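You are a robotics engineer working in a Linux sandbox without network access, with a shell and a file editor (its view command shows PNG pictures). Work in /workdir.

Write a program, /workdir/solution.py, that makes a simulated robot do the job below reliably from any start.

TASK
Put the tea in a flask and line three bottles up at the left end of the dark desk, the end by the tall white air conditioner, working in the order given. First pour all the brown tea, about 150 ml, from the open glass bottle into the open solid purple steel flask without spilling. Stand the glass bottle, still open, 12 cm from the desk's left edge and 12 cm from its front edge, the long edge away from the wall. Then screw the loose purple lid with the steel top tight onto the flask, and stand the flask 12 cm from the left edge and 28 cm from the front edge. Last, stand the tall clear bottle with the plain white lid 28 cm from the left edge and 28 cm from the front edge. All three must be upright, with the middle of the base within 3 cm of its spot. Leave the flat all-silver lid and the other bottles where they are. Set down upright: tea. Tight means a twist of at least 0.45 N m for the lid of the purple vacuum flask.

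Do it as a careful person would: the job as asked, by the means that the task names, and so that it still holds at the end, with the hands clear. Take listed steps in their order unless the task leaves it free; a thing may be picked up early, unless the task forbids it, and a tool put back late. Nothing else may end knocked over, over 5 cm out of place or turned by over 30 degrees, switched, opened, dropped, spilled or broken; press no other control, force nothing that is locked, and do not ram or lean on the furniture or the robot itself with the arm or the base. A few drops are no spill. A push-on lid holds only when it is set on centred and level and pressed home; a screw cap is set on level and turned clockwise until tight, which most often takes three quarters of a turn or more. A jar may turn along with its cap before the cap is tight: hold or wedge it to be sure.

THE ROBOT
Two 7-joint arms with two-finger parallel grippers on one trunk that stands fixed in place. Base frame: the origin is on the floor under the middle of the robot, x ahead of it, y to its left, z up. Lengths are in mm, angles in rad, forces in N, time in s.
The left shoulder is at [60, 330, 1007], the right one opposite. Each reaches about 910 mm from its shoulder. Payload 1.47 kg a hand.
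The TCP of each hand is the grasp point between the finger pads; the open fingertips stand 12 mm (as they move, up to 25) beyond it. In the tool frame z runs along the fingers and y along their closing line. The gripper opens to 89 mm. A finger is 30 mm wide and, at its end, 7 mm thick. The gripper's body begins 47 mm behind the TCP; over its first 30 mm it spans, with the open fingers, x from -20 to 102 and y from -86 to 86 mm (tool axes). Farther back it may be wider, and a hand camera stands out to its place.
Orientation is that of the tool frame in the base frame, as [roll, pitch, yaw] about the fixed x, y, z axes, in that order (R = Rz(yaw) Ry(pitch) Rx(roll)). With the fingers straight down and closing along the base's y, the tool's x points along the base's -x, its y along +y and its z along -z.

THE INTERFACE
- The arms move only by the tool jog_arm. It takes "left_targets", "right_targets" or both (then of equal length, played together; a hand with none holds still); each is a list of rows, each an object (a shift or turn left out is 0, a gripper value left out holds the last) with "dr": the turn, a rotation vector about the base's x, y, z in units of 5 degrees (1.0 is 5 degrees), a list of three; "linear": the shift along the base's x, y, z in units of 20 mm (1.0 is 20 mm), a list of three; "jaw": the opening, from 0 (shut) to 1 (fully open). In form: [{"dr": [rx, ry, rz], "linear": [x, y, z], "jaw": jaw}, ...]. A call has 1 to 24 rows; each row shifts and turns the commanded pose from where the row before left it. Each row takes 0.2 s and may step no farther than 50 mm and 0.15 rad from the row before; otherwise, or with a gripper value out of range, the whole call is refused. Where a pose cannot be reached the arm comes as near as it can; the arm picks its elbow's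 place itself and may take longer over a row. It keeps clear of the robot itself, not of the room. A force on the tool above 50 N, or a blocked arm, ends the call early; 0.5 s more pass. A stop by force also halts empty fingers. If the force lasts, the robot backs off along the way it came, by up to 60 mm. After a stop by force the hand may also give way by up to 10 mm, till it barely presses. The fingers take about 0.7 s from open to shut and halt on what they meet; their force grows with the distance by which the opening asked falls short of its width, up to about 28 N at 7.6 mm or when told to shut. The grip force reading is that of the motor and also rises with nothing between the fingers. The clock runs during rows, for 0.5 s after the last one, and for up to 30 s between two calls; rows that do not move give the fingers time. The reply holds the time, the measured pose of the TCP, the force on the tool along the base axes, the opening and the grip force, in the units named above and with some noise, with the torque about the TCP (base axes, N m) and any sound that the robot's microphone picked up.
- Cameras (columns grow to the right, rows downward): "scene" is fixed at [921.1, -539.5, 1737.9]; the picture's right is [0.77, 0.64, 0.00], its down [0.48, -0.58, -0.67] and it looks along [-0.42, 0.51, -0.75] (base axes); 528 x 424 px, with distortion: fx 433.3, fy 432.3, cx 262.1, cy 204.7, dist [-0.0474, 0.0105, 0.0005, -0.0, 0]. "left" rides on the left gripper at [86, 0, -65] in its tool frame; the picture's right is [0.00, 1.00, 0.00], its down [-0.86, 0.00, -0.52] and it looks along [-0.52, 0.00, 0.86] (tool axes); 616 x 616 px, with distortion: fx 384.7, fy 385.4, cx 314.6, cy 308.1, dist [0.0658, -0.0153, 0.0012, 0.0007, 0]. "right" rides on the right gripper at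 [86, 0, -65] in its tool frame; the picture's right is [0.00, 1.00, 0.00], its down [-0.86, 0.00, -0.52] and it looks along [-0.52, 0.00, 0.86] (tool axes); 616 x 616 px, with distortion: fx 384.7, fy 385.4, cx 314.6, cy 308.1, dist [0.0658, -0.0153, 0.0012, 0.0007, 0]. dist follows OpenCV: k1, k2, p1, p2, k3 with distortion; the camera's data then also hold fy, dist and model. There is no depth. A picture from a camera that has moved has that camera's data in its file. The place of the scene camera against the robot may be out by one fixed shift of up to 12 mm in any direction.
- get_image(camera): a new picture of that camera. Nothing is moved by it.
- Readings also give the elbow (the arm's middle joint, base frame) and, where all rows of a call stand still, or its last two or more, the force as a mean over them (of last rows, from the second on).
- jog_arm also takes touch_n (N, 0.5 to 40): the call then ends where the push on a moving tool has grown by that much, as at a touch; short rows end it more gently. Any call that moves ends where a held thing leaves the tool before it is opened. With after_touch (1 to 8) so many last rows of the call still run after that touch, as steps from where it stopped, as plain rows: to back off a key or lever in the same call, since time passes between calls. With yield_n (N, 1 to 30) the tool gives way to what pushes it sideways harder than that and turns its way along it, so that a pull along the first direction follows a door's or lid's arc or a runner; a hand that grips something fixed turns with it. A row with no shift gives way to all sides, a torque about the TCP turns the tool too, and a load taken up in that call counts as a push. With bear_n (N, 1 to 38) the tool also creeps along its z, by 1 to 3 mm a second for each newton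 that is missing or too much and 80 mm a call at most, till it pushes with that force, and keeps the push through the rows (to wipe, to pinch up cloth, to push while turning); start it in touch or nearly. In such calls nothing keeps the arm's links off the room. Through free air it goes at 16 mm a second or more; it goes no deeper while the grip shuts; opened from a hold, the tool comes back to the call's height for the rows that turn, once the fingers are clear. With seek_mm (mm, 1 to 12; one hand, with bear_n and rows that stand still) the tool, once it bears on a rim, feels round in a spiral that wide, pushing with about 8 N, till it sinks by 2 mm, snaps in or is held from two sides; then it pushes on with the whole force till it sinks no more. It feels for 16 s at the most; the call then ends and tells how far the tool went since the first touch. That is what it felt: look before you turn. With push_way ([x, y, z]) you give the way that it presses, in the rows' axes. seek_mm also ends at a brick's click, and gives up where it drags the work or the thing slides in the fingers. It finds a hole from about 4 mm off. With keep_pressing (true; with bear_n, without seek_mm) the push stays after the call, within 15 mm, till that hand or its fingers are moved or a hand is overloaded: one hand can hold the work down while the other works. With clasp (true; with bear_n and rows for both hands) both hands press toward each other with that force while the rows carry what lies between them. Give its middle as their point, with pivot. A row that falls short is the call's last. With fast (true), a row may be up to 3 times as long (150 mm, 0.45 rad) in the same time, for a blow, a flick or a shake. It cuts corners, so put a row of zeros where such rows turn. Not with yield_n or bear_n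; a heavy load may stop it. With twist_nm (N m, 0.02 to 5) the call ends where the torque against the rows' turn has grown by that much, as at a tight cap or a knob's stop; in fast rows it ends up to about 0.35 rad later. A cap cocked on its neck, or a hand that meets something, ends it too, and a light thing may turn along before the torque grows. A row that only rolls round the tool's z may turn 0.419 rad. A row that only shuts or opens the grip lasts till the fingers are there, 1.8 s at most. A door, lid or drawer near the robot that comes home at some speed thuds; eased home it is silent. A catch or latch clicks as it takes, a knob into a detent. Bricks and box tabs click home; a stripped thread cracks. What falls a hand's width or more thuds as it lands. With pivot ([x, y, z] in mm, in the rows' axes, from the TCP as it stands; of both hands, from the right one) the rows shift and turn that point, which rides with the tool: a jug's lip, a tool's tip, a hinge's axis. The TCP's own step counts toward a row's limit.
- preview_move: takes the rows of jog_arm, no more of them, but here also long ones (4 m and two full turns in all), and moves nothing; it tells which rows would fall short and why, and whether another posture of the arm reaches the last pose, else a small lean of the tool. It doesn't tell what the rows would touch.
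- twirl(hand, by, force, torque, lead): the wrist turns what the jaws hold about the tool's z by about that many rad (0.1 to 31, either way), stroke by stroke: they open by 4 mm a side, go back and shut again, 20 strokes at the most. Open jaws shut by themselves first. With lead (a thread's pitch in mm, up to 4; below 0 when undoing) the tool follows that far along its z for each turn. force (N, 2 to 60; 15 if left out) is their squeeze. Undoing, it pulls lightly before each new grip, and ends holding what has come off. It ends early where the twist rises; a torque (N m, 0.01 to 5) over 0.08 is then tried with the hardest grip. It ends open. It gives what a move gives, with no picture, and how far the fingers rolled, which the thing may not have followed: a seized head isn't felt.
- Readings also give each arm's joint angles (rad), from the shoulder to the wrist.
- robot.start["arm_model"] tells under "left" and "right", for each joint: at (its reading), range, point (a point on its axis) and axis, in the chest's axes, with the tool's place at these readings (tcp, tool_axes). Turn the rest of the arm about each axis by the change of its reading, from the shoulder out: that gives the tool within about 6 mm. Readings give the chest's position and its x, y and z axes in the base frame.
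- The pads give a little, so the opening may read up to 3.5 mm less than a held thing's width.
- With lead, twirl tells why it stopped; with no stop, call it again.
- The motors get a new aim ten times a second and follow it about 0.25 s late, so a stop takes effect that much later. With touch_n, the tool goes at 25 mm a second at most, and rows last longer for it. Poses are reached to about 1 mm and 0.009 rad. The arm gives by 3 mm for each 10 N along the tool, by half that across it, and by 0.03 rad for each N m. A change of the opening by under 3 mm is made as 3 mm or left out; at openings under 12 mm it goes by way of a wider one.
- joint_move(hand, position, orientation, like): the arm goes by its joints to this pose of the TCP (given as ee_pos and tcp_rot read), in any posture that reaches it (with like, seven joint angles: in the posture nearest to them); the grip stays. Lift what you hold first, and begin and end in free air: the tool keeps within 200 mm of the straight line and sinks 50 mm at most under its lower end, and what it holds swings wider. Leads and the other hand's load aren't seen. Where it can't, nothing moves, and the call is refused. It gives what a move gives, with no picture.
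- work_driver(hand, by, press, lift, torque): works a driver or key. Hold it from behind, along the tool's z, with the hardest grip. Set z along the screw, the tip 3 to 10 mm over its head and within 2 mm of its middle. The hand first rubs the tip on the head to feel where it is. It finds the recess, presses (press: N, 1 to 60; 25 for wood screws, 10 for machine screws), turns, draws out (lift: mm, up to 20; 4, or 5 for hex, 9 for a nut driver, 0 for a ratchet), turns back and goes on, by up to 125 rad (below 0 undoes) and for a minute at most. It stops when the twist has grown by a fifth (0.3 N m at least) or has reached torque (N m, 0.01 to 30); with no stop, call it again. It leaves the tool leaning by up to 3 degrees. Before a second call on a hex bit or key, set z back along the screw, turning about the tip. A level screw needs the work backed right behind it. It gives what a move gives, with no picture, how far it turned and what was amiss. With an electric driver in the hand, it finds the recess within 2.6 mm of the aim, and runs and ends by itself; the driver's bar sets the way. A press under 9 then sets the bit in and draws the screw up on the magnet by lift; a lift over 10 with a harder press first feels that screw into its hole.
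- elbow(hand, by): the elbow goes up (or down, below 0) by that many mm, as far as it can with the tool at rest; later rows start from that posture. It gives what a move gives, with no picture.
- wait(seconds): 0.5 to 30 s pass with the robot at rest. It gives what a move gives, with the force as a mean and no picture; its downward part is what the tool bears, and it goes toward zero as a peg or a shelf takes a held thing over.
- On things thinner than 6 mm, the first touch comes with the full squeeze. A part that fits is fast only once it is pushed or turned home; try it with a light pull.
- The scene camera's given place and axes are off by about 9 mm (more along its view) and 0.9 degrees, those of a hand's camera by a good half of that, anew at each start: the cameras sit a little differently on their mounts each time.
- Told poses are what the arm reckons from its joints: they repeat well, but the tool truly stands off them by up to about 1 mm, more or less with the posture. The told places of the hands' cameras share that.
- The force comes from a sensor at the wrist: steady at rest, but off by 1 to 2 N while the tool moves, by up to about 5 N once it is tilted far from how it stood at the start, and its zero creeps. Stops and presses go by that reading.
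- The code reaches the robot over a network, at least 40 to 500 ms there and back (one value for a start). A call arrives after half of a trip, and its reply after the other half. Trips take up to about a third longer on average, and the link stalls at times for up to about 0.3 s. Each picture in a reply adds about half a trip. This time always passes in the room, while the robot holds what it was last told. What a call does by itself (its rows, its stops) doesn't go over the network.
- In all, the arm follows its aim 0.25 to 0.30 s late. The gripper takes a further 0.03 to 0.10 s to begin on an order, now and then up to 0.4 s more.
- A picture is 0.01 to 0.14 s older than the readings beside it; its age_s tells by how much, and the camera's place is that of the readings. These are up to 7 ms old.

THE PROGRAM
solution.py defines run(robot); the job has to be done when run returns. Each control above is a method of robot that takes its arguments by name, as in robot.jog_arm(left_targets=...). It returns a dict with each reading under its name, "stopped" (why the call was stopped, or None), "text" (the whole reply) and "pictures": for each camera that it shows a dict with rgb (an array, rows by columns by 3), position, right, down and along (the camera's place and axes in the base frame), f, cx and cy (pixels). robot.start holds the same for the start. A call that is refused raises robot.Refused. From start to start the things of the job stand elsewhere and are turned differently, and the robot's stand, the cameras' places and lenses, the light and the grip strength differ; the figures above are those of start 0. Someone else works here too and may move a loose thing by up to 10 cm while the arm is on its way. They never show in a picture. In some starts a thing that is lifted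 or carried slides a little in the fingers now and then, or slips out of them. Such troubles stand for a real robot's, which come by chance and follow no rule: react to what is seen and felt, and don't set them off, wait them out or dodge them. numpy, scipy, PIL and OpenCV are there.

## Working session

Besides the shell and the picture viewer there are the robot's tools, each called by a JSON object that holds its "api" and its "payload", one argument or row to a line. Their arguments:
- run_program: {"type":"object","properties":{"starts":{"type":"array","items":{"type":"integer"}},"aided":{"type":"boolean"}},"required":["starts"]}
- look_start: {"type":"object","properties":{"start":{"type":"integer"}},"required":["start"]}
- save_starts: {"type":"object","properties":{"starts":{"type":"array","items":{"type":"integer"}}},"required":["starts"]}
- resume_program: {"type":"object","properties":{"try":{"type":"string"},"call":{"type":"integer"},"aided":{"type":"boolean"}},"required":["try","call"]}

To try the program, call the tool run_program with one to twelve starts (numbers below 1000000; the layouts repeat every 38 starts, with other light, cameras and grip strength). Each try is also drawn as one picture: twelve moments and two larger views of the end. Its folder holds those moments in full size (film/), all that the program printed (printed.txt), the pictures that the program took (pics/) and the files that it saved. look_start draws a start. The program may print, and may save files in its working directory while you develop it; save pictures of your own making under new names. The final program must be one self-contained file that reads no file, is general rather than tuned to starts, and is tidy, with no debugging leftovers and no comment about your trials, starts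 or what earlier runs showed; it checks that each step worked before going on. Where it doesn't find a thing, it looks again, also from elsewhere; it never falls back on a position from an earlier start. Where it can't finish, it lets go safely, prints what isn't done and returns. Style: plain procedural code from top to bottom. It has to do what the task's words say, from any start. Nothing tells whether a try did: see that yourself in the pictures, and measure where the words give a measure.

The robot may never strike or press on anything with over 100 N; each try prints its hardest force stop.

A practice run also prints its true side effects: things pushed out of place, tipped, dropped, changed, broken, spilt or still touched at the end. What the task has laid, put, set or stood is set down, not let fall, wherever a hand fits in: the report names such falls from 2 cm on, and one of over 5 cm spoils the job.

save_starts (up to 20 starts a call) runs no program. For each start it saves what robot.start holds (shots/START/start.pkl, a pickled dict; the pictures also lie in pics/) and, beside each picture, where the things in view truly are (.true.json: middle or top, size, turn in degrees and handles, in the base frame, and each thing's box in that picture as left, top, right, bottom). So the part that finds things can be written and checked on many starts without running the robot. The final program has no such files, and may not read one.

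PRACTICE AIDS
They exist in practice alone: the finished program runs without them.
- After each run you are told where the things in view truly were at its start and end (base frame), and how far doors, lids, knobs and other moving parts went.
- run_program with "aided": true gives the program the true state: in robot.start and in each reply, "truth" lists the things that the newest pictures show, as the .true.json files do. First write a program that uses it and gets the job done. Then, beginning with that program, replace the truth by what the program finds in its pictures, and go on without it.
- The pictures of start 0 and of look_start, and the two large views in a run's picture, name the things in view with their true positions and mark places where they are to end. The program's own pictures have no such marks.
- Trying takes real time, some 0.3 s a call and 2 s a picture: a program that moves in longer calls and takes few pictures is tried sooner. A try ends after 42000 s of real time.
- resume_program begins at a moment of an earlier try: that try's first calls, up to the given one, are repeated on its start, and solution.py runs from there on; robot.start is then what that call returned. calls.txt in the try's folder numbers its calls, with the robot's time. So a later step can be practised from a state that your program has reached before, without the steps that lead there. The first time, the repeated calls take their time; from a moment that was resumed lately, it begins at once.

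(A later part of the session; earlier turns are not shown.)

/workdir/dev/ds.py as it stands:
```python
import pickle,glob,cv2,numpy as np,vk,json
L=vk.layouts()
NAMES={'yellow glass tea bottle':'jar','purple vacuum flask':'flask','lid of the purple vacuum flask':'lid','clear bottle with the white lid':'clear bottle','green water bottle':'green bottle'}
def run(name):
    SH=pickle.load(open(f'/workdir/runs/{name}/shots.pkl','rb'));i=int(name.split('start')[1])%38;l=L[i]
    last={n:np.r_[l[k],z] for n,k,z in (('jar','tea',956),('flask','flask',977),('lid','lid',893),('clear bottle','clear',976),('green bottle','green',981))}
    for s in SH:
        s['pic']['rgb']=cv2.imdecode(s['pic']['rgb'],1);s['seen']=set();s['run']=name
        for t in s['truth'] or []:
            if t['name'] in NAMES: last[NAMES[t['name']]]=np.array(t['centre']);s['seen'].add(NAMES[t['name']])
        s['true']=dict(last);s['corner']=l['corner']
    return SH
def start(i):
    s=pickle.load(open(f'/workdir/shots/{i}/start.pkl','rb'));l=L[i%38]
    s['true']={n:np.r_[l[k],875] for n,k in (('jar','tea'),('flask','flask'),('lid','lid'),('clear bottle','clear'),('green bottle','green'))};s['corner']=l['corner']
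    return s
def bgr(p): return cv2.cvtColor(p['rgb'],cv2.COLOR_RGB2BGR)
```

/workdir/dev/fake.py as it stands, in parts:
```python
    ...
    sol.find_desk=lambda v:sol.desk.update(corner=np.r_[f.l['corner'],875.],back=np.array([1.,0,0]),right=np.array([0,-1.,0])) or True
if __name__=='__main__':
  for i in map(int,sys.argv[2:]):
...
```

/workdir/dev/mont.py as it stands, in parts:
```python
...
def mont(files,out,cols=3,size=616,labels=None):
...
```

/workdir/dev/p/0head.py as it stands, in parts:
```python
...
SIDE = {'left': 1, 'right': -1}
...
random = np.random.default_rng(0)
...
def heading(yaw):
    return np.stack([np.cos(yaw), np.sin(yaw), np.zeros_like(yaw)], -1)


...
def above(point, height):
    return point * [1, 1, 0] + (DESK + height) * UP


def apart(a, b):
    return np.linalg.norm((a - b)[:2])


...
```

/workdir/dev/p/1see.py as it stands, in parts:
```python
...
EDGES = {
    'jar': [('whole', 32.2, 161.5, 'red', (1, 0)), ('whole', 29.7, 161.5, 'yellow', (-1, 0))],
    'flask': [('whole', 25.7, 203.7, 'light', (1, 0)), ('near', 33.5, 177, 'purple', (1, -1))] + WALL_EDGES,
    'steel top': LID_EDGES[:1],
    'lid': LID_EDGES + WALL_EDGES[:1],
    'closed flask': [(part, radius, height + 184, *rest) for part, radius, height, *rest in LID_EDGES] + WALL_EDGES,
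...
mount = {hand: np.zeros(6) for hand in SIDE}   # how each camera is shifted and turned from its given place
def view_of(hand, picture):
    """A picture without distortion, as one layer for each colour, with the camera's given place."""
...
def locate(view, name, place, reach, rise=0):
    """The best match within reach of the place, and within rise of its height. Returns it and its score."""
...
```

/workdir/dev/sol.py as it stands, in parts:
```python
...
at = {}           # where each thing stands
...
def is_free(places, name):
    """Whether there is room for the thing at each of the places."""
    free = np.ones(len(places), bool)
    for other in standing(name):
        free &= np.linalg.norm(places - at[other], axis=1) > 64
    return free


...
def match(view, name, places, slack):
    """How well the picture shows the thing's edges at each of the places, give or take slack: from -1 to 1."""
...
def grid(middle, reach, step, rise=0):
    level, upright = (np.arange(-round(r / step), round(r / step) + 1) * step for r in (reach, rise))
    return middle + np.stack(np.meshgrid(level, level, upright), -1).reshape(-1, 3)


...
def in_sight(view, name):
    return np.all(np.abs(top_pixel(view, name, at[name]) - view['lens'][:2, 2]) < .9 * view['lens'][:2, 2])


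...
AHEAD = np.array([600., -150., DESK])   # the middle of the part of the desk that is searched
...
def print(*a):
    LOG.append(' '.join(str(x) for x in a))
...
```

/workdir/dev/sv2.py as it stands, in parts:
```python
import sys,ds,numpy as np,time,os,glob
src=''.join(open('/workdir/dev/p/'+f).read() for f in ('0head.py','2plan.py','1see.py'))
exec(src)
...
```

{"api": "run_program", "payload": {
  "starts": [16,20,23,14],
  "aided": true
}}

```text
start 16: the program ran to its end; ended at 544 s after 219 calls; force stops 0; side effects: none; picture: runs/012_start16/film.png
truly, at the start (base frame, mm): yellow glass tea bottle middle [598.0, -259.0, 956.0], turned -166.0 degrees; purple vacuum flask middle [534.0, -71.0, 977.0], turned 133.0 degrees; clear bottle with the white lid middle [750.0, -50.0, 976.0], turned -90.0 degrees; lid of the purple vacuum flask middle [420.0, -80.0, 893.0], turned -90.0 degrees
truly, at the end (base frame, mm): yellow glass tea bottle middle [463.0, 279.0, 956.0], turned -122.0 degrees; purple vacuum flask middle [617.0, 278.0, 977.0], turned -176.0 degrees; desk top [696.0, -300.0, 875.0], turned -90.0 degrees; clear bottle with the white lid middle [619.0, 116.0, 976.0], turned -49.0 degrees; yellow straw cap middle [515.0, -749.0, 1099.0], turned -156.0 degrees; lid of the lamb bottle middle [511.0, -751.0, 994.0], turned -156.0 degrees; lid of the green water bottle middle [640.0, -389.0, 1077.0], turned -82.0 degrees; strap of the lamb bottle middle [461.0, -773.0, 982.0]; lid of the lilac water bottle middle [704.0, -583.0, 1077.0], turned -168.0 degrees; lid of the purple vacuum flask middle [617.0, 278.0, 1077.0], turned -62.0 degrees; wrist strap of the lilac bottle middle [668.0, -590.0, 1013.0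]; lid of the yellow glass tea bottle middle [450.0, -400.0, 886.0], turned -90.0 degrees; lamb bottle middle [515.0, -749.0, 963.0], turned -156.0 degrees
truly, parts that move: catch button of the pink jug slides from 0 (shut) to 3 (open) mm: -0 at the start, -0 to -0 on the way, -0 at the end; stiff handle of the pink jug turns from -30 (shut) to 90 (open) degrees: -30.9 at the start, -30.9 to -30.9 on the way, -30.9 at the end; flip cover of the pink jug turns from 0 (shut) to 125 (open) degrees: 0.2 at the start, 0.2 to 0.2 on the way, 0.2 at the end; stiff carrying ring of the black bottle turns from -14 (shut) to 90 (open) degrees: -14.5 at the start, -14.5 to -14.5 on the way, -14.5 at the end
   track r jar 10 0.22 shift 0.0 err [-1.3 -2. ] UNSEEN
   track r jar 10 0.21 shift 0.4 err [-1.5 -1.6] UNSEEN
   track l jar 110 0.16 shift 119.2 err [ 95.3 -73. ] UNSEEN

start 20: the program ran to its end; ended at 532 s after 195 calls; force stops 0; side effects: none; picture: runs/012_start20/film.png
truly, at the start (base frame, mm): yellow glass tea bottle middle [642.0, -324.0, 956.0], turned -5.0 degrees; purple vacuum flask middle [616.0, -73.0, 977.0], turned 132.0 degrees; desk top [746.0, -350.0, 875.0], turned -90.0 degrees; clear bottle with the white lid middle [800.0, -100.0, 976.0], turned -90.0 degrees
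truly, at the end (base frame, mm): yellow glass tea bottle middle [515.0, 229.0, 956.0], turned 56.0 degrees; purple vacuum flask middle [676.0, 227.0, 977.0], turned 166.0 degrees; desk top [746.0, -350.0, 875.0], turned -90.0 degrees; clear bottle with the white lid middle [673.0, 66.0, 976.0], turned -45.0 degrees; yellow straw cap middle [565.0, -799.0, 1099.0], turned -156.0 degrees; lid of the green water bottle middle [690.0, -439.0, 1077.0], turned -82.0 degrees; lid of the lamb bottle middle [561.0, -801.0, 994.0], turned -156.0 degrees
truly, parts that move: catch button of the pink jug slides from 0 (shut) to 3 (open) mm: -0 at the start, -0 to -0 on the way, -0 at the end; stiff carrying ring of the black bottle turns from -14 (shut) to 90 (open) degrees: -14.5 at the start, -14.5 to -14.5 on the way, -14.5 at the end; stiff handle of the pink jug turns from -30 (shut) to 90 (open) degrees: -30.9 at the start, -30.9 to -30.9 on the way, -30.9 at the end; flip cover of the pink jug turns from 0 (shut) to 125 (open) degrees: 0.2 at the start, 0.2 to 0.2 on the way, 0.2 at the end
   track r jar 110 0.13 shift 40.3 err [  6.1 -39.8] UNSEEN

start 23: the program ran to its end; ended at 463 s after 192 calls; force stops 0; side effects: none; picture: runs/012_start23/film.png
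truly, at the start (base frame, mm): yellow glass tea bottle middle [553.0, -231.0, 956.0], turned 108.0 degrees; purple vacuum flask middle [506.0, -120.0, 977.0], turned 160.0 degrees; desk top [646.0, -400.0, 875.0], turned -90.0 degrees; clear bottle with the white lid middle [700.0, -150.0, 976.0], turned -90.0 degrees; lid of the purple vacuum flask middle [370.0, -180.0, 893.0], turned -90.0 degrees
truly, at the end (base frame, mm): yellow glass tea bottle middle [412.0, 182.0, 956.0], turned 122.0 degrees; purple vacuum flask middle [573.0, 182.0, 977.0], turned -155.0 degrees; desk top [646.0, -400.0, 875.0], turned -90.0 degrees; clear bottle with the white lid middle [570.0, 21.0, 976.0], turned -72.0 degrees; lid of the yellow glass tea bottle middle [400.0, -500.0, 886.0], turned -90.0 degrees; green water bottle middle [589.0, -484.0, 981.0], turned -82.0 degrees
truly, parts that move: catch button of the pink jug slides from 0 (shut) to 3 (open) mm: -0 at the start, -0 to -0 on the way, -0 at the end; flip cover of the pink jug turns from 0 (shut) to 125 (open) degrees: 0.2 at the start, 0.2 to 0.2 on the way, 0.2 at the end; stiff handle of the pink jug turns from -30 (shut) to 90 (open) degrees: -30.9 at the start, -30.9 to -30.9 on the way, -30.9 at the end; stiff carrying ring of the black bottle turns from -14 (shut) to 90 (open) degrees: -14.5 at the start, -14.5 to -14.5 on the way, -14.5 at the end
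   track r jar 110 0.13 shift 83.3 err [ 82.8 -16. ] UNSEEN

start 14: the program ran to its end; ended at 196 s after 95 calls; force stops 0; side effects: none; picture: runs/012_start14/film.png
truly, at the start (base frame, mm): yellow glass tea bottle middle [587.0, -269.0, 956.0], turned -21.0 degrees; purple vacuum flask middle [557.0, -60.0, 977.0], turned 26.0 degrees; desk top [696.0, -300.0, 875.0], turned -90.0 degrees; clear bottle with the white lid middle [750.0, -50.0, 976.0], turned -90.0 degrees; lid of the purple vacuum flask middle [420.0, -80.0, 893.0], turned -90.0 degrees
truly, at the end (base frame, mm): yellow glass tea bottle middle [587.0, -269.0, 956.0], turned -21.0 degrees; purple vacuum flask middle [557.0, -60.0, 977.0], turned 26.0 degrees; desk top [696.0, -300.0, 875.0], turned -90.0 degrees; clear bottle with the white lid middle [750.0, -50.0, 976.0], turned -90.0 degrees; yellow straw cap middle [515.0, -749.0, 1099.0], turned -156.0 degrees; lid of the lamb bottle middle [511.0, -751.0, 994.0], turned -156.0 degrees; lid of the green water bottle middle [640.0, -389.0, 1077.0], turned -82.0 degrees; strap of the lamb bottle middle [461.0, -773.0, 982.0]; wrist strap of the lilac bottle middle [668.0, -590.0, 1013.0]; lid of the yellow glass tea bottle middle [450.0, -400.0, 886.0], turned -90.0 degrees
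   track r jar 10 0.20 shift 0.6 err [0.1 2. ] UNSEEN
   track r jar 10 0.23 shift 0.5 err [0.1 0.8] UNSEEN
   track r jar 10 0.20 shift 1.4 err [0.3 2.7] UNSEEN
   track r jar 10 0.21 shift 0.5 err [0.2 0.8] UNSEEN
   track r jar 10 0.20 shift 1.4 err [0.5 2.7] UNSEEN
Not done: pour the tea, stand the glass bottle, close the flask, stand the flask, stand the clear bottle, check the three spots. Reason: the jar could not be emptied.
```

```bash
cd /workdir; grep -hE "track|slid|survey|Not done" runs/012_start14/log.txt | cut -c1-200 | grep -v ">" ; echo; grep -E "track|slid|Not done|FREE" runs/012_start16/log.txt | cut -c1-160
```

```text
   survey {'corner': array([340.5, 401.8, 875. ]), 'back': array([ 1., -0., -0.]), 'right': array([-0., -1., -0.])} {'left': array([ 3.39, -3.96, -0.81, -1.01, -0.67,  0.26]), 'right': array([ 0.36,  
   track r jar 10 0.53 shift 0.2 err [-0.4  1.4] 
   track r jar 10 0.48 shift 0.2 err [-0.4  1.2] 
   track r jar 10 0.40 shift 0.5 err [0.1 1.2] 
   track r jar 10 0.26 shift 0.2 err [0.1 1.4] 
   track r jar 10 0.20 shift 0.6 err [0.1 2. ] UNSEEN
   track r jar 110 0.53 shift 0.5 err [-0.4  1.6] 
   track r jar 10 0.52 shift 0.2 err [-0.2  1.6] 
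   track r jar 10 0.46 shift 0.2 err [-0.4  1.6] 
   track r jar 10 0.40 shift 1.0 err [0.5 1.1] 
   track r jar 10 0.28 shift 0.3 err [0.3 1.3] 
   track r jar 10 0.23 shift 0.5 err [0.1 0.8] UNSEEN
   track r jar 110 0.52 shift 0.5 err [-0.2  1.3] 
   track r jar 10 0.51 shift 0.3 err [0.  1.5] 
   track r jar 10 0.47 shift 0.3 err [-0.2  1.3] 
   track r jar 10 0.38 shift 1.0 err [0.7 0.9] 
   track r jar 10 0.31 shift 0.4 err [0.5 1.3] 
   track r jar 10 0.20 shift 1.4 err [0.3 2.7] UNSEEN
   track r jar 110 0.52 shift 0.5 err [0.  1.1] 
   track r jar 10 0.52 shift 0.2 err [0.  1.3] 
   track r jar 10 0.47 shift 0.5 err [-0.5  1.5] 
   track r jar 10 0.38 shift 1.0 err [0.2 0.8] 
   track r jar 10 0.27 shift 0.5 err [0.2 1.3] 
   track r jar 10 0.21 shift 0.5 err [0.2 0.8] UNSEEN
   track r jar 110 0.51 shift 0.3 err [0.  1.5] 
   track r jar 10 0.51 shift 0.0 err [0.  1.5] 
   track r jar 10 0.47 shift 0.3 err [-0.2  1.3] 
   track r jar 10 0.38 shift 0.7 err [0.5 1.1] 
   track r jar 10 0.31 shift 0.3 err [0.3 1.3] 
   track r jar 10 0.20 shift 1.4 err [0.5 2.7] UNSEEN
   track r jar 110 0.51 shift 0.4 err [0.  1.5] 
Not done: pour the tea, stand the glass bottle, close the flask, stand the flask, stand the clear bottle, check the three spots. Reason: the jar could not be emptied.

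   track r jar 10 0.53 shift 1.2 err [-1.6 -2. ] 
   track r jar 10 0.55 shift 0.0 err [-1.6 -2. ] 
   track r jar 10 0.46 shift 0.5 err [-1.1 -1.8] 
   track r jar 10 0.39 shift 0.3 err [-1.3 -2. ] 
   track r jar 10 0.22 shift 0.0 err [-1.3 -2. ] UNSEEN
   track r jar 110 0.53 shift 0.2 err [-1.5 -2. ] 
   track r jar 10 0.53 shift 0.3 err [-1.7 -1.8] 
   track r jar 10 0.54 shift 0.2 err [-1.7 -2. ] 
   track r jar 10 0.46 shift 0.7 err [-1.  -1.8] 
   track r jar 10 0.36 shift 0.4 err [-1.3 -2. ] 
   track r jar 10 0.21 shift 0.4 err [-1.5 -1.6] UNSEEN
   track r jar 110 0.52 shift 0.0 err [-1.3 -2. ] 
   track r jar 10 0.53 shift 0.3 err [-1.5 -1.8] 
   track r jar 10 0.54 shift 0.3 err [-1.7 -2. ] 
   track r jar 10 0.45 shift 0.7 err [-1.  -1.8] 
   track r jar 10 0.38 shift 0.3 err [-1.2 -2. ] 
   track r jar 10 0.24 shift 0.3 err [-1.4 -1.8] 
   track l flask 110 0.55 shift 0.5 err [-0.1 -2. ] 
   jar slid, tea (np.float64(2.300000000000068), np.True_)
   track l flask 10 0.55 shift 0.0 err [-0.1 -2. ] 
   track l flask 10 0.53 shift 0.3 err [ 0.1 -1.8] 
   track l flask 10 0.52 shift 0.9 err [ 0.8 -2.3] 
   track l flask 10 0.52 shift 0.7 err [ 0.1 -2.3] 
   track l flask 10 0.52 shift 0.3 err [-0.1 -2.1] 
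   jar slid, tea (np.float64(2.2000000000000455), np.False_)
   track r jar 110 0.56 shift 0.9 err [-0.7 -2.3] 
   track l lid 10 0.53 shift 0.3 err [-0.4 -1.6] 
   track l lid 10 0.56 shift 0.4 err [-0.1 -1.4] 
   track l lid 10 0.58 shift 0.4 err [ 0.2 -1.6] 
   track l lid 10 0.53 shift 0.4 err [ 0.6 -1.6] 
   track l lid 10 0.48 shift 0.5 err [ 1.1 -1.8] 
   track r flask 10 0.57 shift 0.2 err [-0.1 -1.9] 
   track r flask 10 0.57 shift 0.5 err [ 0.1 -1.4] 
   track r flask 10 0.53 shift 0.5 err [ 0.6 -1.6] 
   track r flask 10 0.38 shift 1.4 err [ 0.2 -0.3] 
   track r flask 10 0.61 shift 1.0 err [ 0.9 -1. ] 
   track l flask 10 0.43 shift 1.5 err [ 0.  -0.9] 
   track l jar 110 0.16 shift 119.2 err [ 95.3 -73. ] UNSEEN
   track l closed flask 10 0.37 shift 2.4 err [ 1.  -2.1] 
   track l closed flask 10 0.56 shift 1.3 err [ 0.7 -1.3] 
   track l closed flask 10 0.57 shift 0.3 err [ 0.9 -1.1] 
   track l closed flask 10 0.56 shift 0.3 err [ 1.1 -1.3] 
   track l closed flask 10 0.56 shift 0.5 err [ 1.3 -1.8] 
   track l closed flask 10 0.49 shift 0.4 err [ 0.9 -2. ] 
   track l closed flask 110 0.53 shift 2.9 err [ 0.  -0.6] 
   track r clear bottle 10 0.56 shift 1.1 err [-0.8 -2.4] 
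   track r clear bottle 10 0.49 shift 0.5 err [-0.6 -2.9] 
   track r clear bottle 10 0.45 shift 0.3 err [-0.4 -3.1] 
   track r clear bottle 10 0.32 shift 1.6 err [ 0.1 -1.6] 
   track r clear bottle 10 0.29 shift 0.5 err [ 0.5 -1.3] 
   track r clear bottle 110 0.50 shift 1.8 err [ 0.4 -1.9] 
   track l jar 110 0.38 shift 1.1 err [ 0.  -1.4] 
   track l closed flask 110 0.53 shift 1.7 err [-1.5 -1.3] 
   track l clear bottle 110 0.58 shift 1.5 err [-0.3 -0.6] 
```

View /workdir/runs/012_start16/film.png

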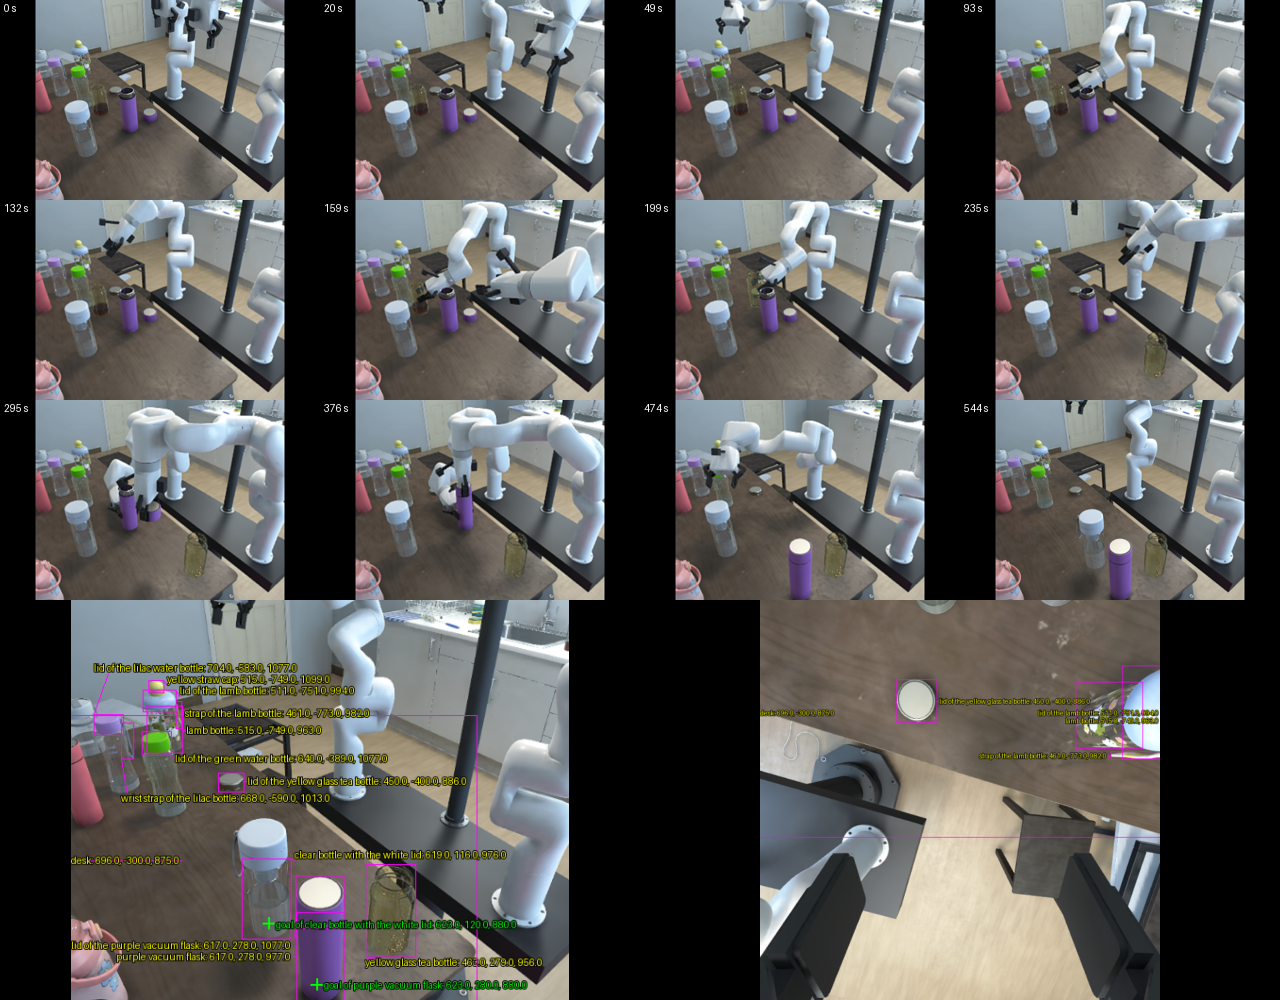

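```bash
cd /workdir/dev; python3 - <<'E'
import ds,mont
ims=[];labs=[]
for n in ('012_start14','012_start16','012_start20','012_start23'):
    SH=ds.run(n)
    idx=[i for i,s in enumerate(SH) if 'jar' in s['tag'] and 'approach' in s['tag'][0]][:5]
    for i in idx[2:]:
        ims.append(ds.bgr(SH[i]['pic']));labs.append(f'{n} {i}')
mont.mont(ims,'z.png',3,500,labs)
E
cd ..; grep -E "track|slid|Not done|FREE" runs/012_start2[03]/log.txt | cut -c5-130 | awk '{printf "%s | ", $0} END {print ""}' | sed 's/012_start..\/log.txt:   track//g; s/shift//g' | fold -w 4000
```

```text
/ r jar 10 0.58  2.1 err [-2.3  0.3]  | / r jar 10 0.54  0.5 err [-1.8  0.5]  | / r jar 10 0.43  0.5 err [-1.6  0. ]  | / r jar 10 0.30  0.4 err [-1.6  0.4]  | / r jar 10 0.30  1.2 err [-2.7  0. ]  | / l flask 110 0.54  0.5 err [-1.9  0.9]  | /012_start20/log.txt:   jar slid, tea (np.float64(2.7000000000000455), np.True_) | / l flask 10 0.54  0.0 err [-1.9  0.9]  | / l flask 10 0.53  0.7 err [-1.4  0.4]  | / l flask 10 0.48  0.3 err [-1.6  0.2]  | / l flask 10 0.49  0.7 err [-1.8  0.9]  | / l flask 10 0.49  0.2 err [-1.6  0.9]  | /012_start20/log.txt:   jar slid, tea (np.float64(3.2999999999999545), np.False_) | / r jar 110 0.46  0.4 err [-1.4 -0.2]  | / l lid 10 0.48  0.9 err [-1.8  0.7]  | / l lid 10 0.51  0.5 err [-1.8  0.2]  | / l lid 10 0.53  0.3 err [-2.  0.]  | / l lid 10 0.50  0.3 err [-2.2 -0.2]  | / l lid 10 0.48  0.4 err [-2.4 -0.5]  | / r flask 10 0.53  0.9 err [-1.1  0.2]  | / r flask 10 0.54  0.2 err [-0.9  0.2]  | / r flask 10 0.52  0.0 err [-0.9  0.2]  | / r jar 110 0.13  40.3 err [  6.1 -39.8] UNSEEN | / r flask 10 0.41  1.8 err [0.4 1.5]  | / r flask 10 0.59  1.0 err [-0.3  0.8]  | / l flask 10 0.46  4.2 err [-3.2 -0. ]  | / l closed flask 10 0.45  3.2 err [-1.4 -0.7]  | / l closed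 flask 10 0.50  1.9 err [-2.5  0.8]  | / l closed flask 10 0.50  0.0 err [-2.5  0.8]  | / l closed flask 10 0.49  0.3 err [-2.3  0.6]  | / l closed flask 10 0.49  0.2 err [-2.3  0.4]  | / l closed flask 10 0.42  0.4 err [-2.6  0.2]  | / l closed flask 110 0.50  0.9 err [-2.7  0.7]  | / r clear bottle 10 0.57  0.6 err [-2.1  1. ]  | / r clear bottle 10 0.50  0.7 err [-1.4  1.2]  | / r clear bottle 10 0.48  0.3 err [-1.2  1.4]  | / r clear bottle 10 0.28  2.9 err [0.5 3.7]  | / r clear bottle 10 0.29  0.4 err [0.7 3.3]  | / r clear bottle 110 0.55  2.4 err [-1.9  0.2]  | / l jar 110 0.31  1.1 err [-1.2  0.9]  | / l closed flask 110 0.50  0.4 err [-2.5  0.3]  | / l clear bottle 110 0.57  1.0 err [-2.8  0.6]  | / r jar 10 0.53  0.5 err [ 0.5 -1.5]  | / r jar 10 0.50  0.2 err [ 0.3 -1.5]  | / r jar 10 0.47  0.2 err [ 0.3 -1.7]  | / r jar 10 0.35  0.3 err [ 0.5 -1.9]  | / r jar 10 0.32  0.0 err [ 0.5 -1.9]  | / l flask 110 0.58  1.6 err [-1.  -0.8]  | /012_start23/log.txt:   jar slid, tea (np.float64(2.0), np.True_) | / l flask 10 0.59  0.2 err [-1. -1.]  | / l flask 10 0.56  0.7 err [-1.  -1.7]  | / l flask 10 0.56  0.5 err [-1.  -1.2]  | / l flask 10 0.56  0.2 err [-1.2 -1.2]  | / l flask 10 0.56  0.2 err [-1.2 -1.4]  | /012_start23/log.txt:   jar slid, tea (np.float64(2.2000000000000455), np.False_) | / r jar 110 0.45  0.7 err [ 0.8 -1.5]  | / l lid 10 0.56  0.4 err [0.7 0. ]  | / l lid 10 0.60  0.9 err [ 0.7 -0.9]  | / l lid 10 0.61  0.9 err [-0.  -1.4]  | / l lid 10 0.57  0.5 err [-0.2 -1.9]  | / l lid 10 0.54  0.3 err [-0.  -2.1]  | / r flask 10 0.57  1.3 err [ 0.1 -1.4]  | / r flask 10 0.57  0.2 err [ 0.3 -1.4]  | / r flask 10 0.54  0.2 err [ 0.5 -1.4]  | / r jar 110 0.13  83.3 err [ 82.8 -16. ] UNSEEN | / r flask 10 0.43  0.7 err [ 0.7 -0.7]  | / r flask 10 0.38  0.5 err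 [ 0.5 -1.2]  | / l flask 10 0.51  1.5 err [-0.3 -1.3]  | / l closed flask 10 0.44  2.1 err [ 0.2 -1.3]  | / l closed flask 10 0.57  1.4 err [-0.9 -0.4]  | / l closed flask 10 0.55  0.2 err [-1.1 -0.4]  | / l closed flask 10 0.61  0.4 err [-1.1 -0.8]  | / l closed flask 10 0.62  0.5 err [-1.6 -1. ]  | / l closed flask 10 0.59  0.0 err [-1.6 -1. ]  | / l closed flask 110 0.57  0.7 err [-0.4 -0.9]  | / r clear bottle 10 0.59  1.3 err [-0.8 -0.7]  | / r clear bottle 10 0.57  0.5 err [-1.  -1.2]  | / r clear bottle 10 0.51  0.0 err [-1.  -1.2]  | / r clear bottle 10 0.35  0.4 err [-0.6 -1.2]  | / r clear bottle 10 0.30  1.2 err [ 0.4 -0.5]  | / r clear bottle 110 0.58  1.5 err [-1.  -0.9]  | / l jar 110 0.37  0.9 err [ 1.7 -1.8]  | / l closed flask 110 0.57  3.0 err [ 2.3 -2.2]  | / l clear bottle 110 0.56  0.3 err [-0.8 -0.7]  | 
```

View /workdir/dev/z.png

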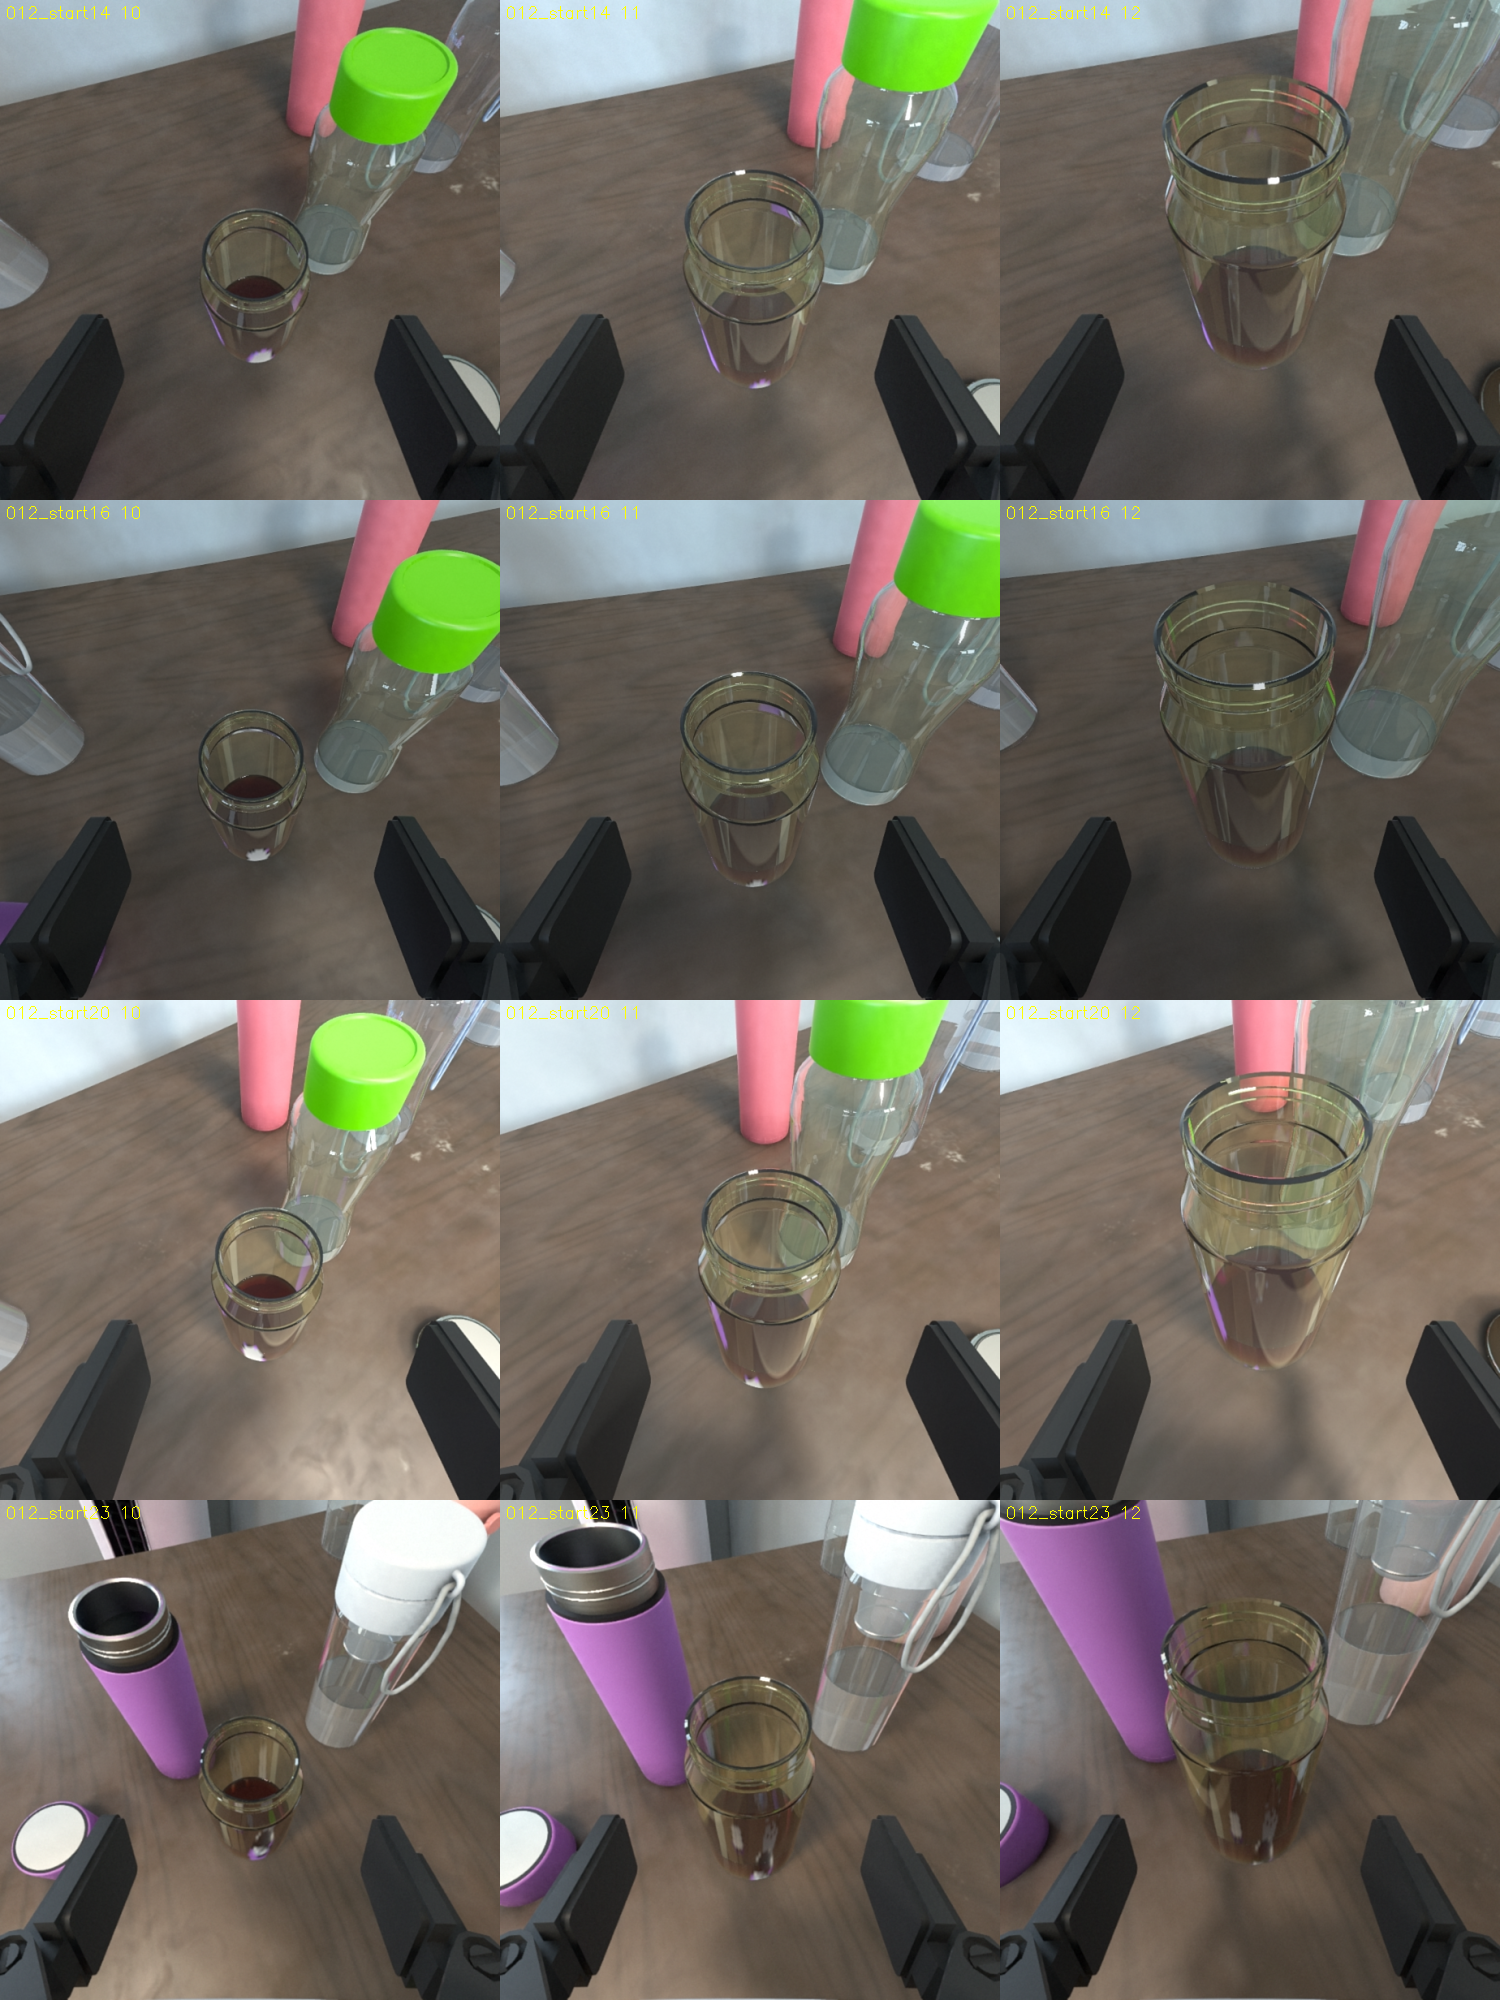

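```bash
cd /workdir/dev; cat > nl.py <<'E'
import sys,ds,numpy as np,time,os,glob,re,pickle
src=''.join(open('/workdir/dev/p/'+f).read() for f in ('0head.py','2plan.py','1see.py'))
exec(src)
np.set_printoptions(precision=2,suppress=True,linewidth=200)
import warnings;warnings.filterwarnings('ignore')
def mounts(name):
    l=[l for l in open(f'/workdir/runs/{name}/log.txt') if l.startswith('   survey')][0]
    return {h:np.array(eval(re.search("'%s': array\((\[[^\]]*\])\)"%h,l[l.index('}'):]).group(1))) for h in SIDE}
def items(thing,runs):
    out=[]
    for name in runs:
        SH=ds.run(name);m=mounts(name);k=0
        for i,s in enumerate(SH):
            if len(s['tag'])>1 and s['tag'][-1]==thing and 'approach' in s['tag'][0]:
                k+=1
                if k<=5: out.append((name,i,k,view_of(s['cam'],s['pic']),m,above(s['true'][thing.replace('closed ','')],0)))
    return out
def evalu(thing,I,n=12):
    rng=np.random.default_rng(0);res={}
    for name,i,k,v,m,t in I:
        mount.update(m);p,sc=locate(v,thing,t,10)
        null=[]
        for j in range(n):
            q=t+rng.uniform(20,100)*heading(np.array(rng.uniform(0,6.3)));pp,s=locate(v,thing,q,10)
            if apart(pp,t)>10 and apart(pp,q)<12: null.append(s)
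        res.setdefault(k,[]).append((sc,apart(p,t),max(null)))
    print('   '.join('%d: min %.2f err %.1f null %.2f'%(k,np.min(r,0)[0],np.max(r,0)[1],np.max(r,0)[2]) for k,r in res.items()))
if __name__=='__main__':
    R=['012_start14','012_start16','012_start20','012_start23']
    I=items('jar',R);base=list(EDGES['jar']);evalu('jar',I)
    for lab,e in (('dark rim',[('near',30,161.5,'light',(-1,0)),('near',32.2,161,'light',(1,-1))]),
                  ('rim near y',[('near',32.2,160.5,'yellow',(1,-1))]),
                  ('sides',[('sides',38.5,(60,125),'red',(1,0))]),
                  ('sides33',[('sides',33,(140,160),'red',(1,0))]),
                  ('sides both',[('sides',38.5,(60,125),'red',(1,0)),('sides',33,(140,160),'red',(1,0))])):
        EDGES['jar']=base+e;print(lab);evalu('jar',I)
    I=items('clear bottle',R[1:]);print('clear');evalu('clear bottle',I)
E
python3 nl.py
```

```text
1: min 0.53 err 2.3 null 0.09   2: min 0.48 err 2.6 null 0.08   3: min 0.40 err 2.1 null 0.10   4: min 0.26 err 2.4 null 0.13   5: min 0.20 err 2.7 null 0.12
dark rim
1: min 0.26 err 2.5 null 0.09   2: min 0.37 err 2.7 null 0.09   3: min 0.26 err 2.9 null 0.09   4: min 0.26 err 2.3 null 0.20   5: min 0.25 err 2.5 null 0.10
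rim near y
1: min 0.50 err 2.5 null 0.11   2: min 0.44 err 2.4 null 0.11   3: min 0.42 err 2.1 null 0.09   4: min 0.31 err 2.3 null 0.29   5: min 0.30 err 2.3 null 0.14
sides
1: min 0.38 err 2.5 null 0.15   2: min 0.36 err 2.3 null 0.11   3: min 0.27 err 2.1 null 0.14   4: min 0.15 err 2.3 null 0.14   5: min 0.09 err 3.7 null 0.14
sides33
1: min 0.51 err 2.7 null 0.15   2: min 0.46 err 2.4 null 0.14   3: min 0.34 err 2.6 null 0.13   4: min 0.19 err 2.4 null 0.23   5: min 0.13 err 2.6 null 0.20
sides both
1: min 0.43 err 2.9 null 0.18   2: min 0.36 err 2.2 null 0.15   3: min 0.24 err 2.2 null 0.11   4: min 0.11 err 2.4 null 0.17   5: min 0.08 err 4.1 null 0.13
clear
1: min 0.56 err 2.4 null 0.14   2: min 0.49 err 3.0 null 0.13   3: min 0.45 err 2.9 null 0.13   4: min 0.28 err 3.6 null 0.15   5: min 0.29 err 3.5 null 0.20/workdir/dev/nl.py:8: SyntaxWarning: invalid escape sequence '\('
  return {h:np.array(eval(re.search("'%s': array\((\[[^\]]*\])\)"%h,l[l.index('}'):]).group(1))) for h in SIDE}
```

```bash
cd /workdir/dev; cat > nl2.py <<'E'
from nl import *
import nl
base=list(EDGES['jar'])
for d in sorted(glob.glob('/workdir/runs/01[12]_*')):
    name=os.path.basename(d)
    if name=='011_start16': continue
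    i=int(name.split('start')[1]);S=ds.start(i);SH=ds.run(name)[:7 if name<'012' else 8];mount.update(mounts(name))
    views=[view_of(h,S['pictures'][h]) for h in SIDE]+[view_of(s['cam'],s['pic']) for s in SH]
    at.clear();at.update(S['true'])
    out=name
    for e in ([],[('near',32.2,160.5,'yellow',(1,-1))]):
        EDGES['jar']=base+e
        out+=' | '+' '.join('%.2f'%locate(v,'jar',at['jar'],4)[1] if in_sight(v,'jar') else ' -- ' for v in views)
        # best false match over the desk, in two views
        pl=grid(AHEAD,300,3);pl=pl[is_free(pl,'jar')&(np.linalg.norm(pl-at['jar'],axis=1)>25)]
        out+=' F '+' '.join('%.2f'%locate(v,'jar',pl[match(v,'jar',pl,2).argmax()],3)[1] for v in (views[2],views[-2]))
    print(out,flush=True)
E
python3 nl2.py 2>&1 | grep -v Warn
```

```text
  return {h:np.array(eval(re.search("'%s': array\((\[[^\]]*\])\)"%h,l[l.index('}'):]).group(1))) for h in SIDE}
011_start11 |  --  0.21 0.53 0.46  --  0.53 0.45 0.43 0.50 F 0.20 0.15 |  --  0.26 0.53 0.45  --  0.46 0.48 0.41 0.45 F 0.27 0.26
011_start12 | 0.21 0.32 0.39 0.38  --  0.53 0.45 0.46 0.41 F 0.16 0.20 | 0.27 0.36 0.37 0.39  --  0.49 0.44 0.44 0.41 F 0.23 0.24
011_start13 | 0.32 0.31 0.42 0.48  --  0.43 0.46 0.42 0.40 F 0.19 0.16 | 0.35 0.35 0.38 0.46  --  0.45 0.42 0.41 0.41 F 0.23 0.31
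011_start14 |  --  0.30 0.37 0.42  --  0.52 0.39 0.47 0.45 F 0.14 0.19 |  --  0.36 0.35 0.42  --  0.48 0.38 0.44 0.48 F 0.27 0.28
011_start15 |  --  0.18 0.45 0.40  --  0.46 0.38 0.46 0.48 F 0.19 0.13 |  --  0.23 0.44 0.40  --  0.47 0.36 0.48 0.47 F 0.26 0.27
011_start17 |  --  0.28 0.39 0.43  --  0.48 0.41 0.47 0.43 F 0.16 0.16 |  --  0.32 0.38 0.43  --  0.43 0.39 0.46 0.41 F 0.22 0.26
011_start18 |  --  0.25 0.44 0.42  --  0.37 0.39 0.35 0.27 F 0.20 0.15 |  --  0.30 0.43 0.42  --  0.39 0.39 0.33 0.28 F 0.28 0.30
011_start20 |  --  0.19 0.33 0.31  --  0.28 0.41 0.47 0.48 F 0.16 0.15 |  --  0.24 0.36 0.35  --  0.36 0.42 0.46 0.49 F 0.22 0.30
011_start21 |  --  0.25 0.45 0.47  --  0.47 0.38 0.44 0.46 F 0.15 0.14 |  --  0.30 0.43 0.44  --  0.43 0.36 0.44 0.43 F 0.23 0.26
011_start22 |  --  0.32 0.36 0.45  --  0.50 0.37 0.55 0.56 F 0.16 0.14 |  --  0.37 0.40 0.45  --  0.51 0.40 0.55 0.55 F 0.25 0.24
011_start23 | 0.37 0.29 0.46 0.49  --  0.31 0.45 0.47 0.47 F 0.14 0.17 | 0.40 0.34 0.44 0.47  --  0.31 0.42 0.46 0.45 F 0.24 0.22
012_start14 |  --  0.30 0.33 0.41  --   --  0.54 0.38 0.45 0.46 F 0.14 0.13 |  --  0.35 0.34 0.41  --   --  0.48 0.36 0.45 0.46 F 0.21 0.32
012_start16 |  --  0.29 0.34 0.39  --   --  0.53 0.44 0.50 0.47 F 0.16 0.12 |  --  0.34 0.34 0.37  --   --  0.50 0.42 0.50 0.45 F 0.25 0.33
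012_start20 |  --  0.19 0.29 0.29  --   --  0.31 0.38 0.48 0.45 F 0.11 0.18 |  --  0.23 0.32 0.34  --   --  0.38 0.40 0.47 0.47 F 0.28 0.23
012_start23 | 0.37 0.30 0.44 0.48  --   --  0.35 0.43 0.47 0.40 F 0.14 0.14 | 0.40 0.34 0.43 0.47  --   --  0.35 0.42 0.47 0.39 F 0.19 0.24
```

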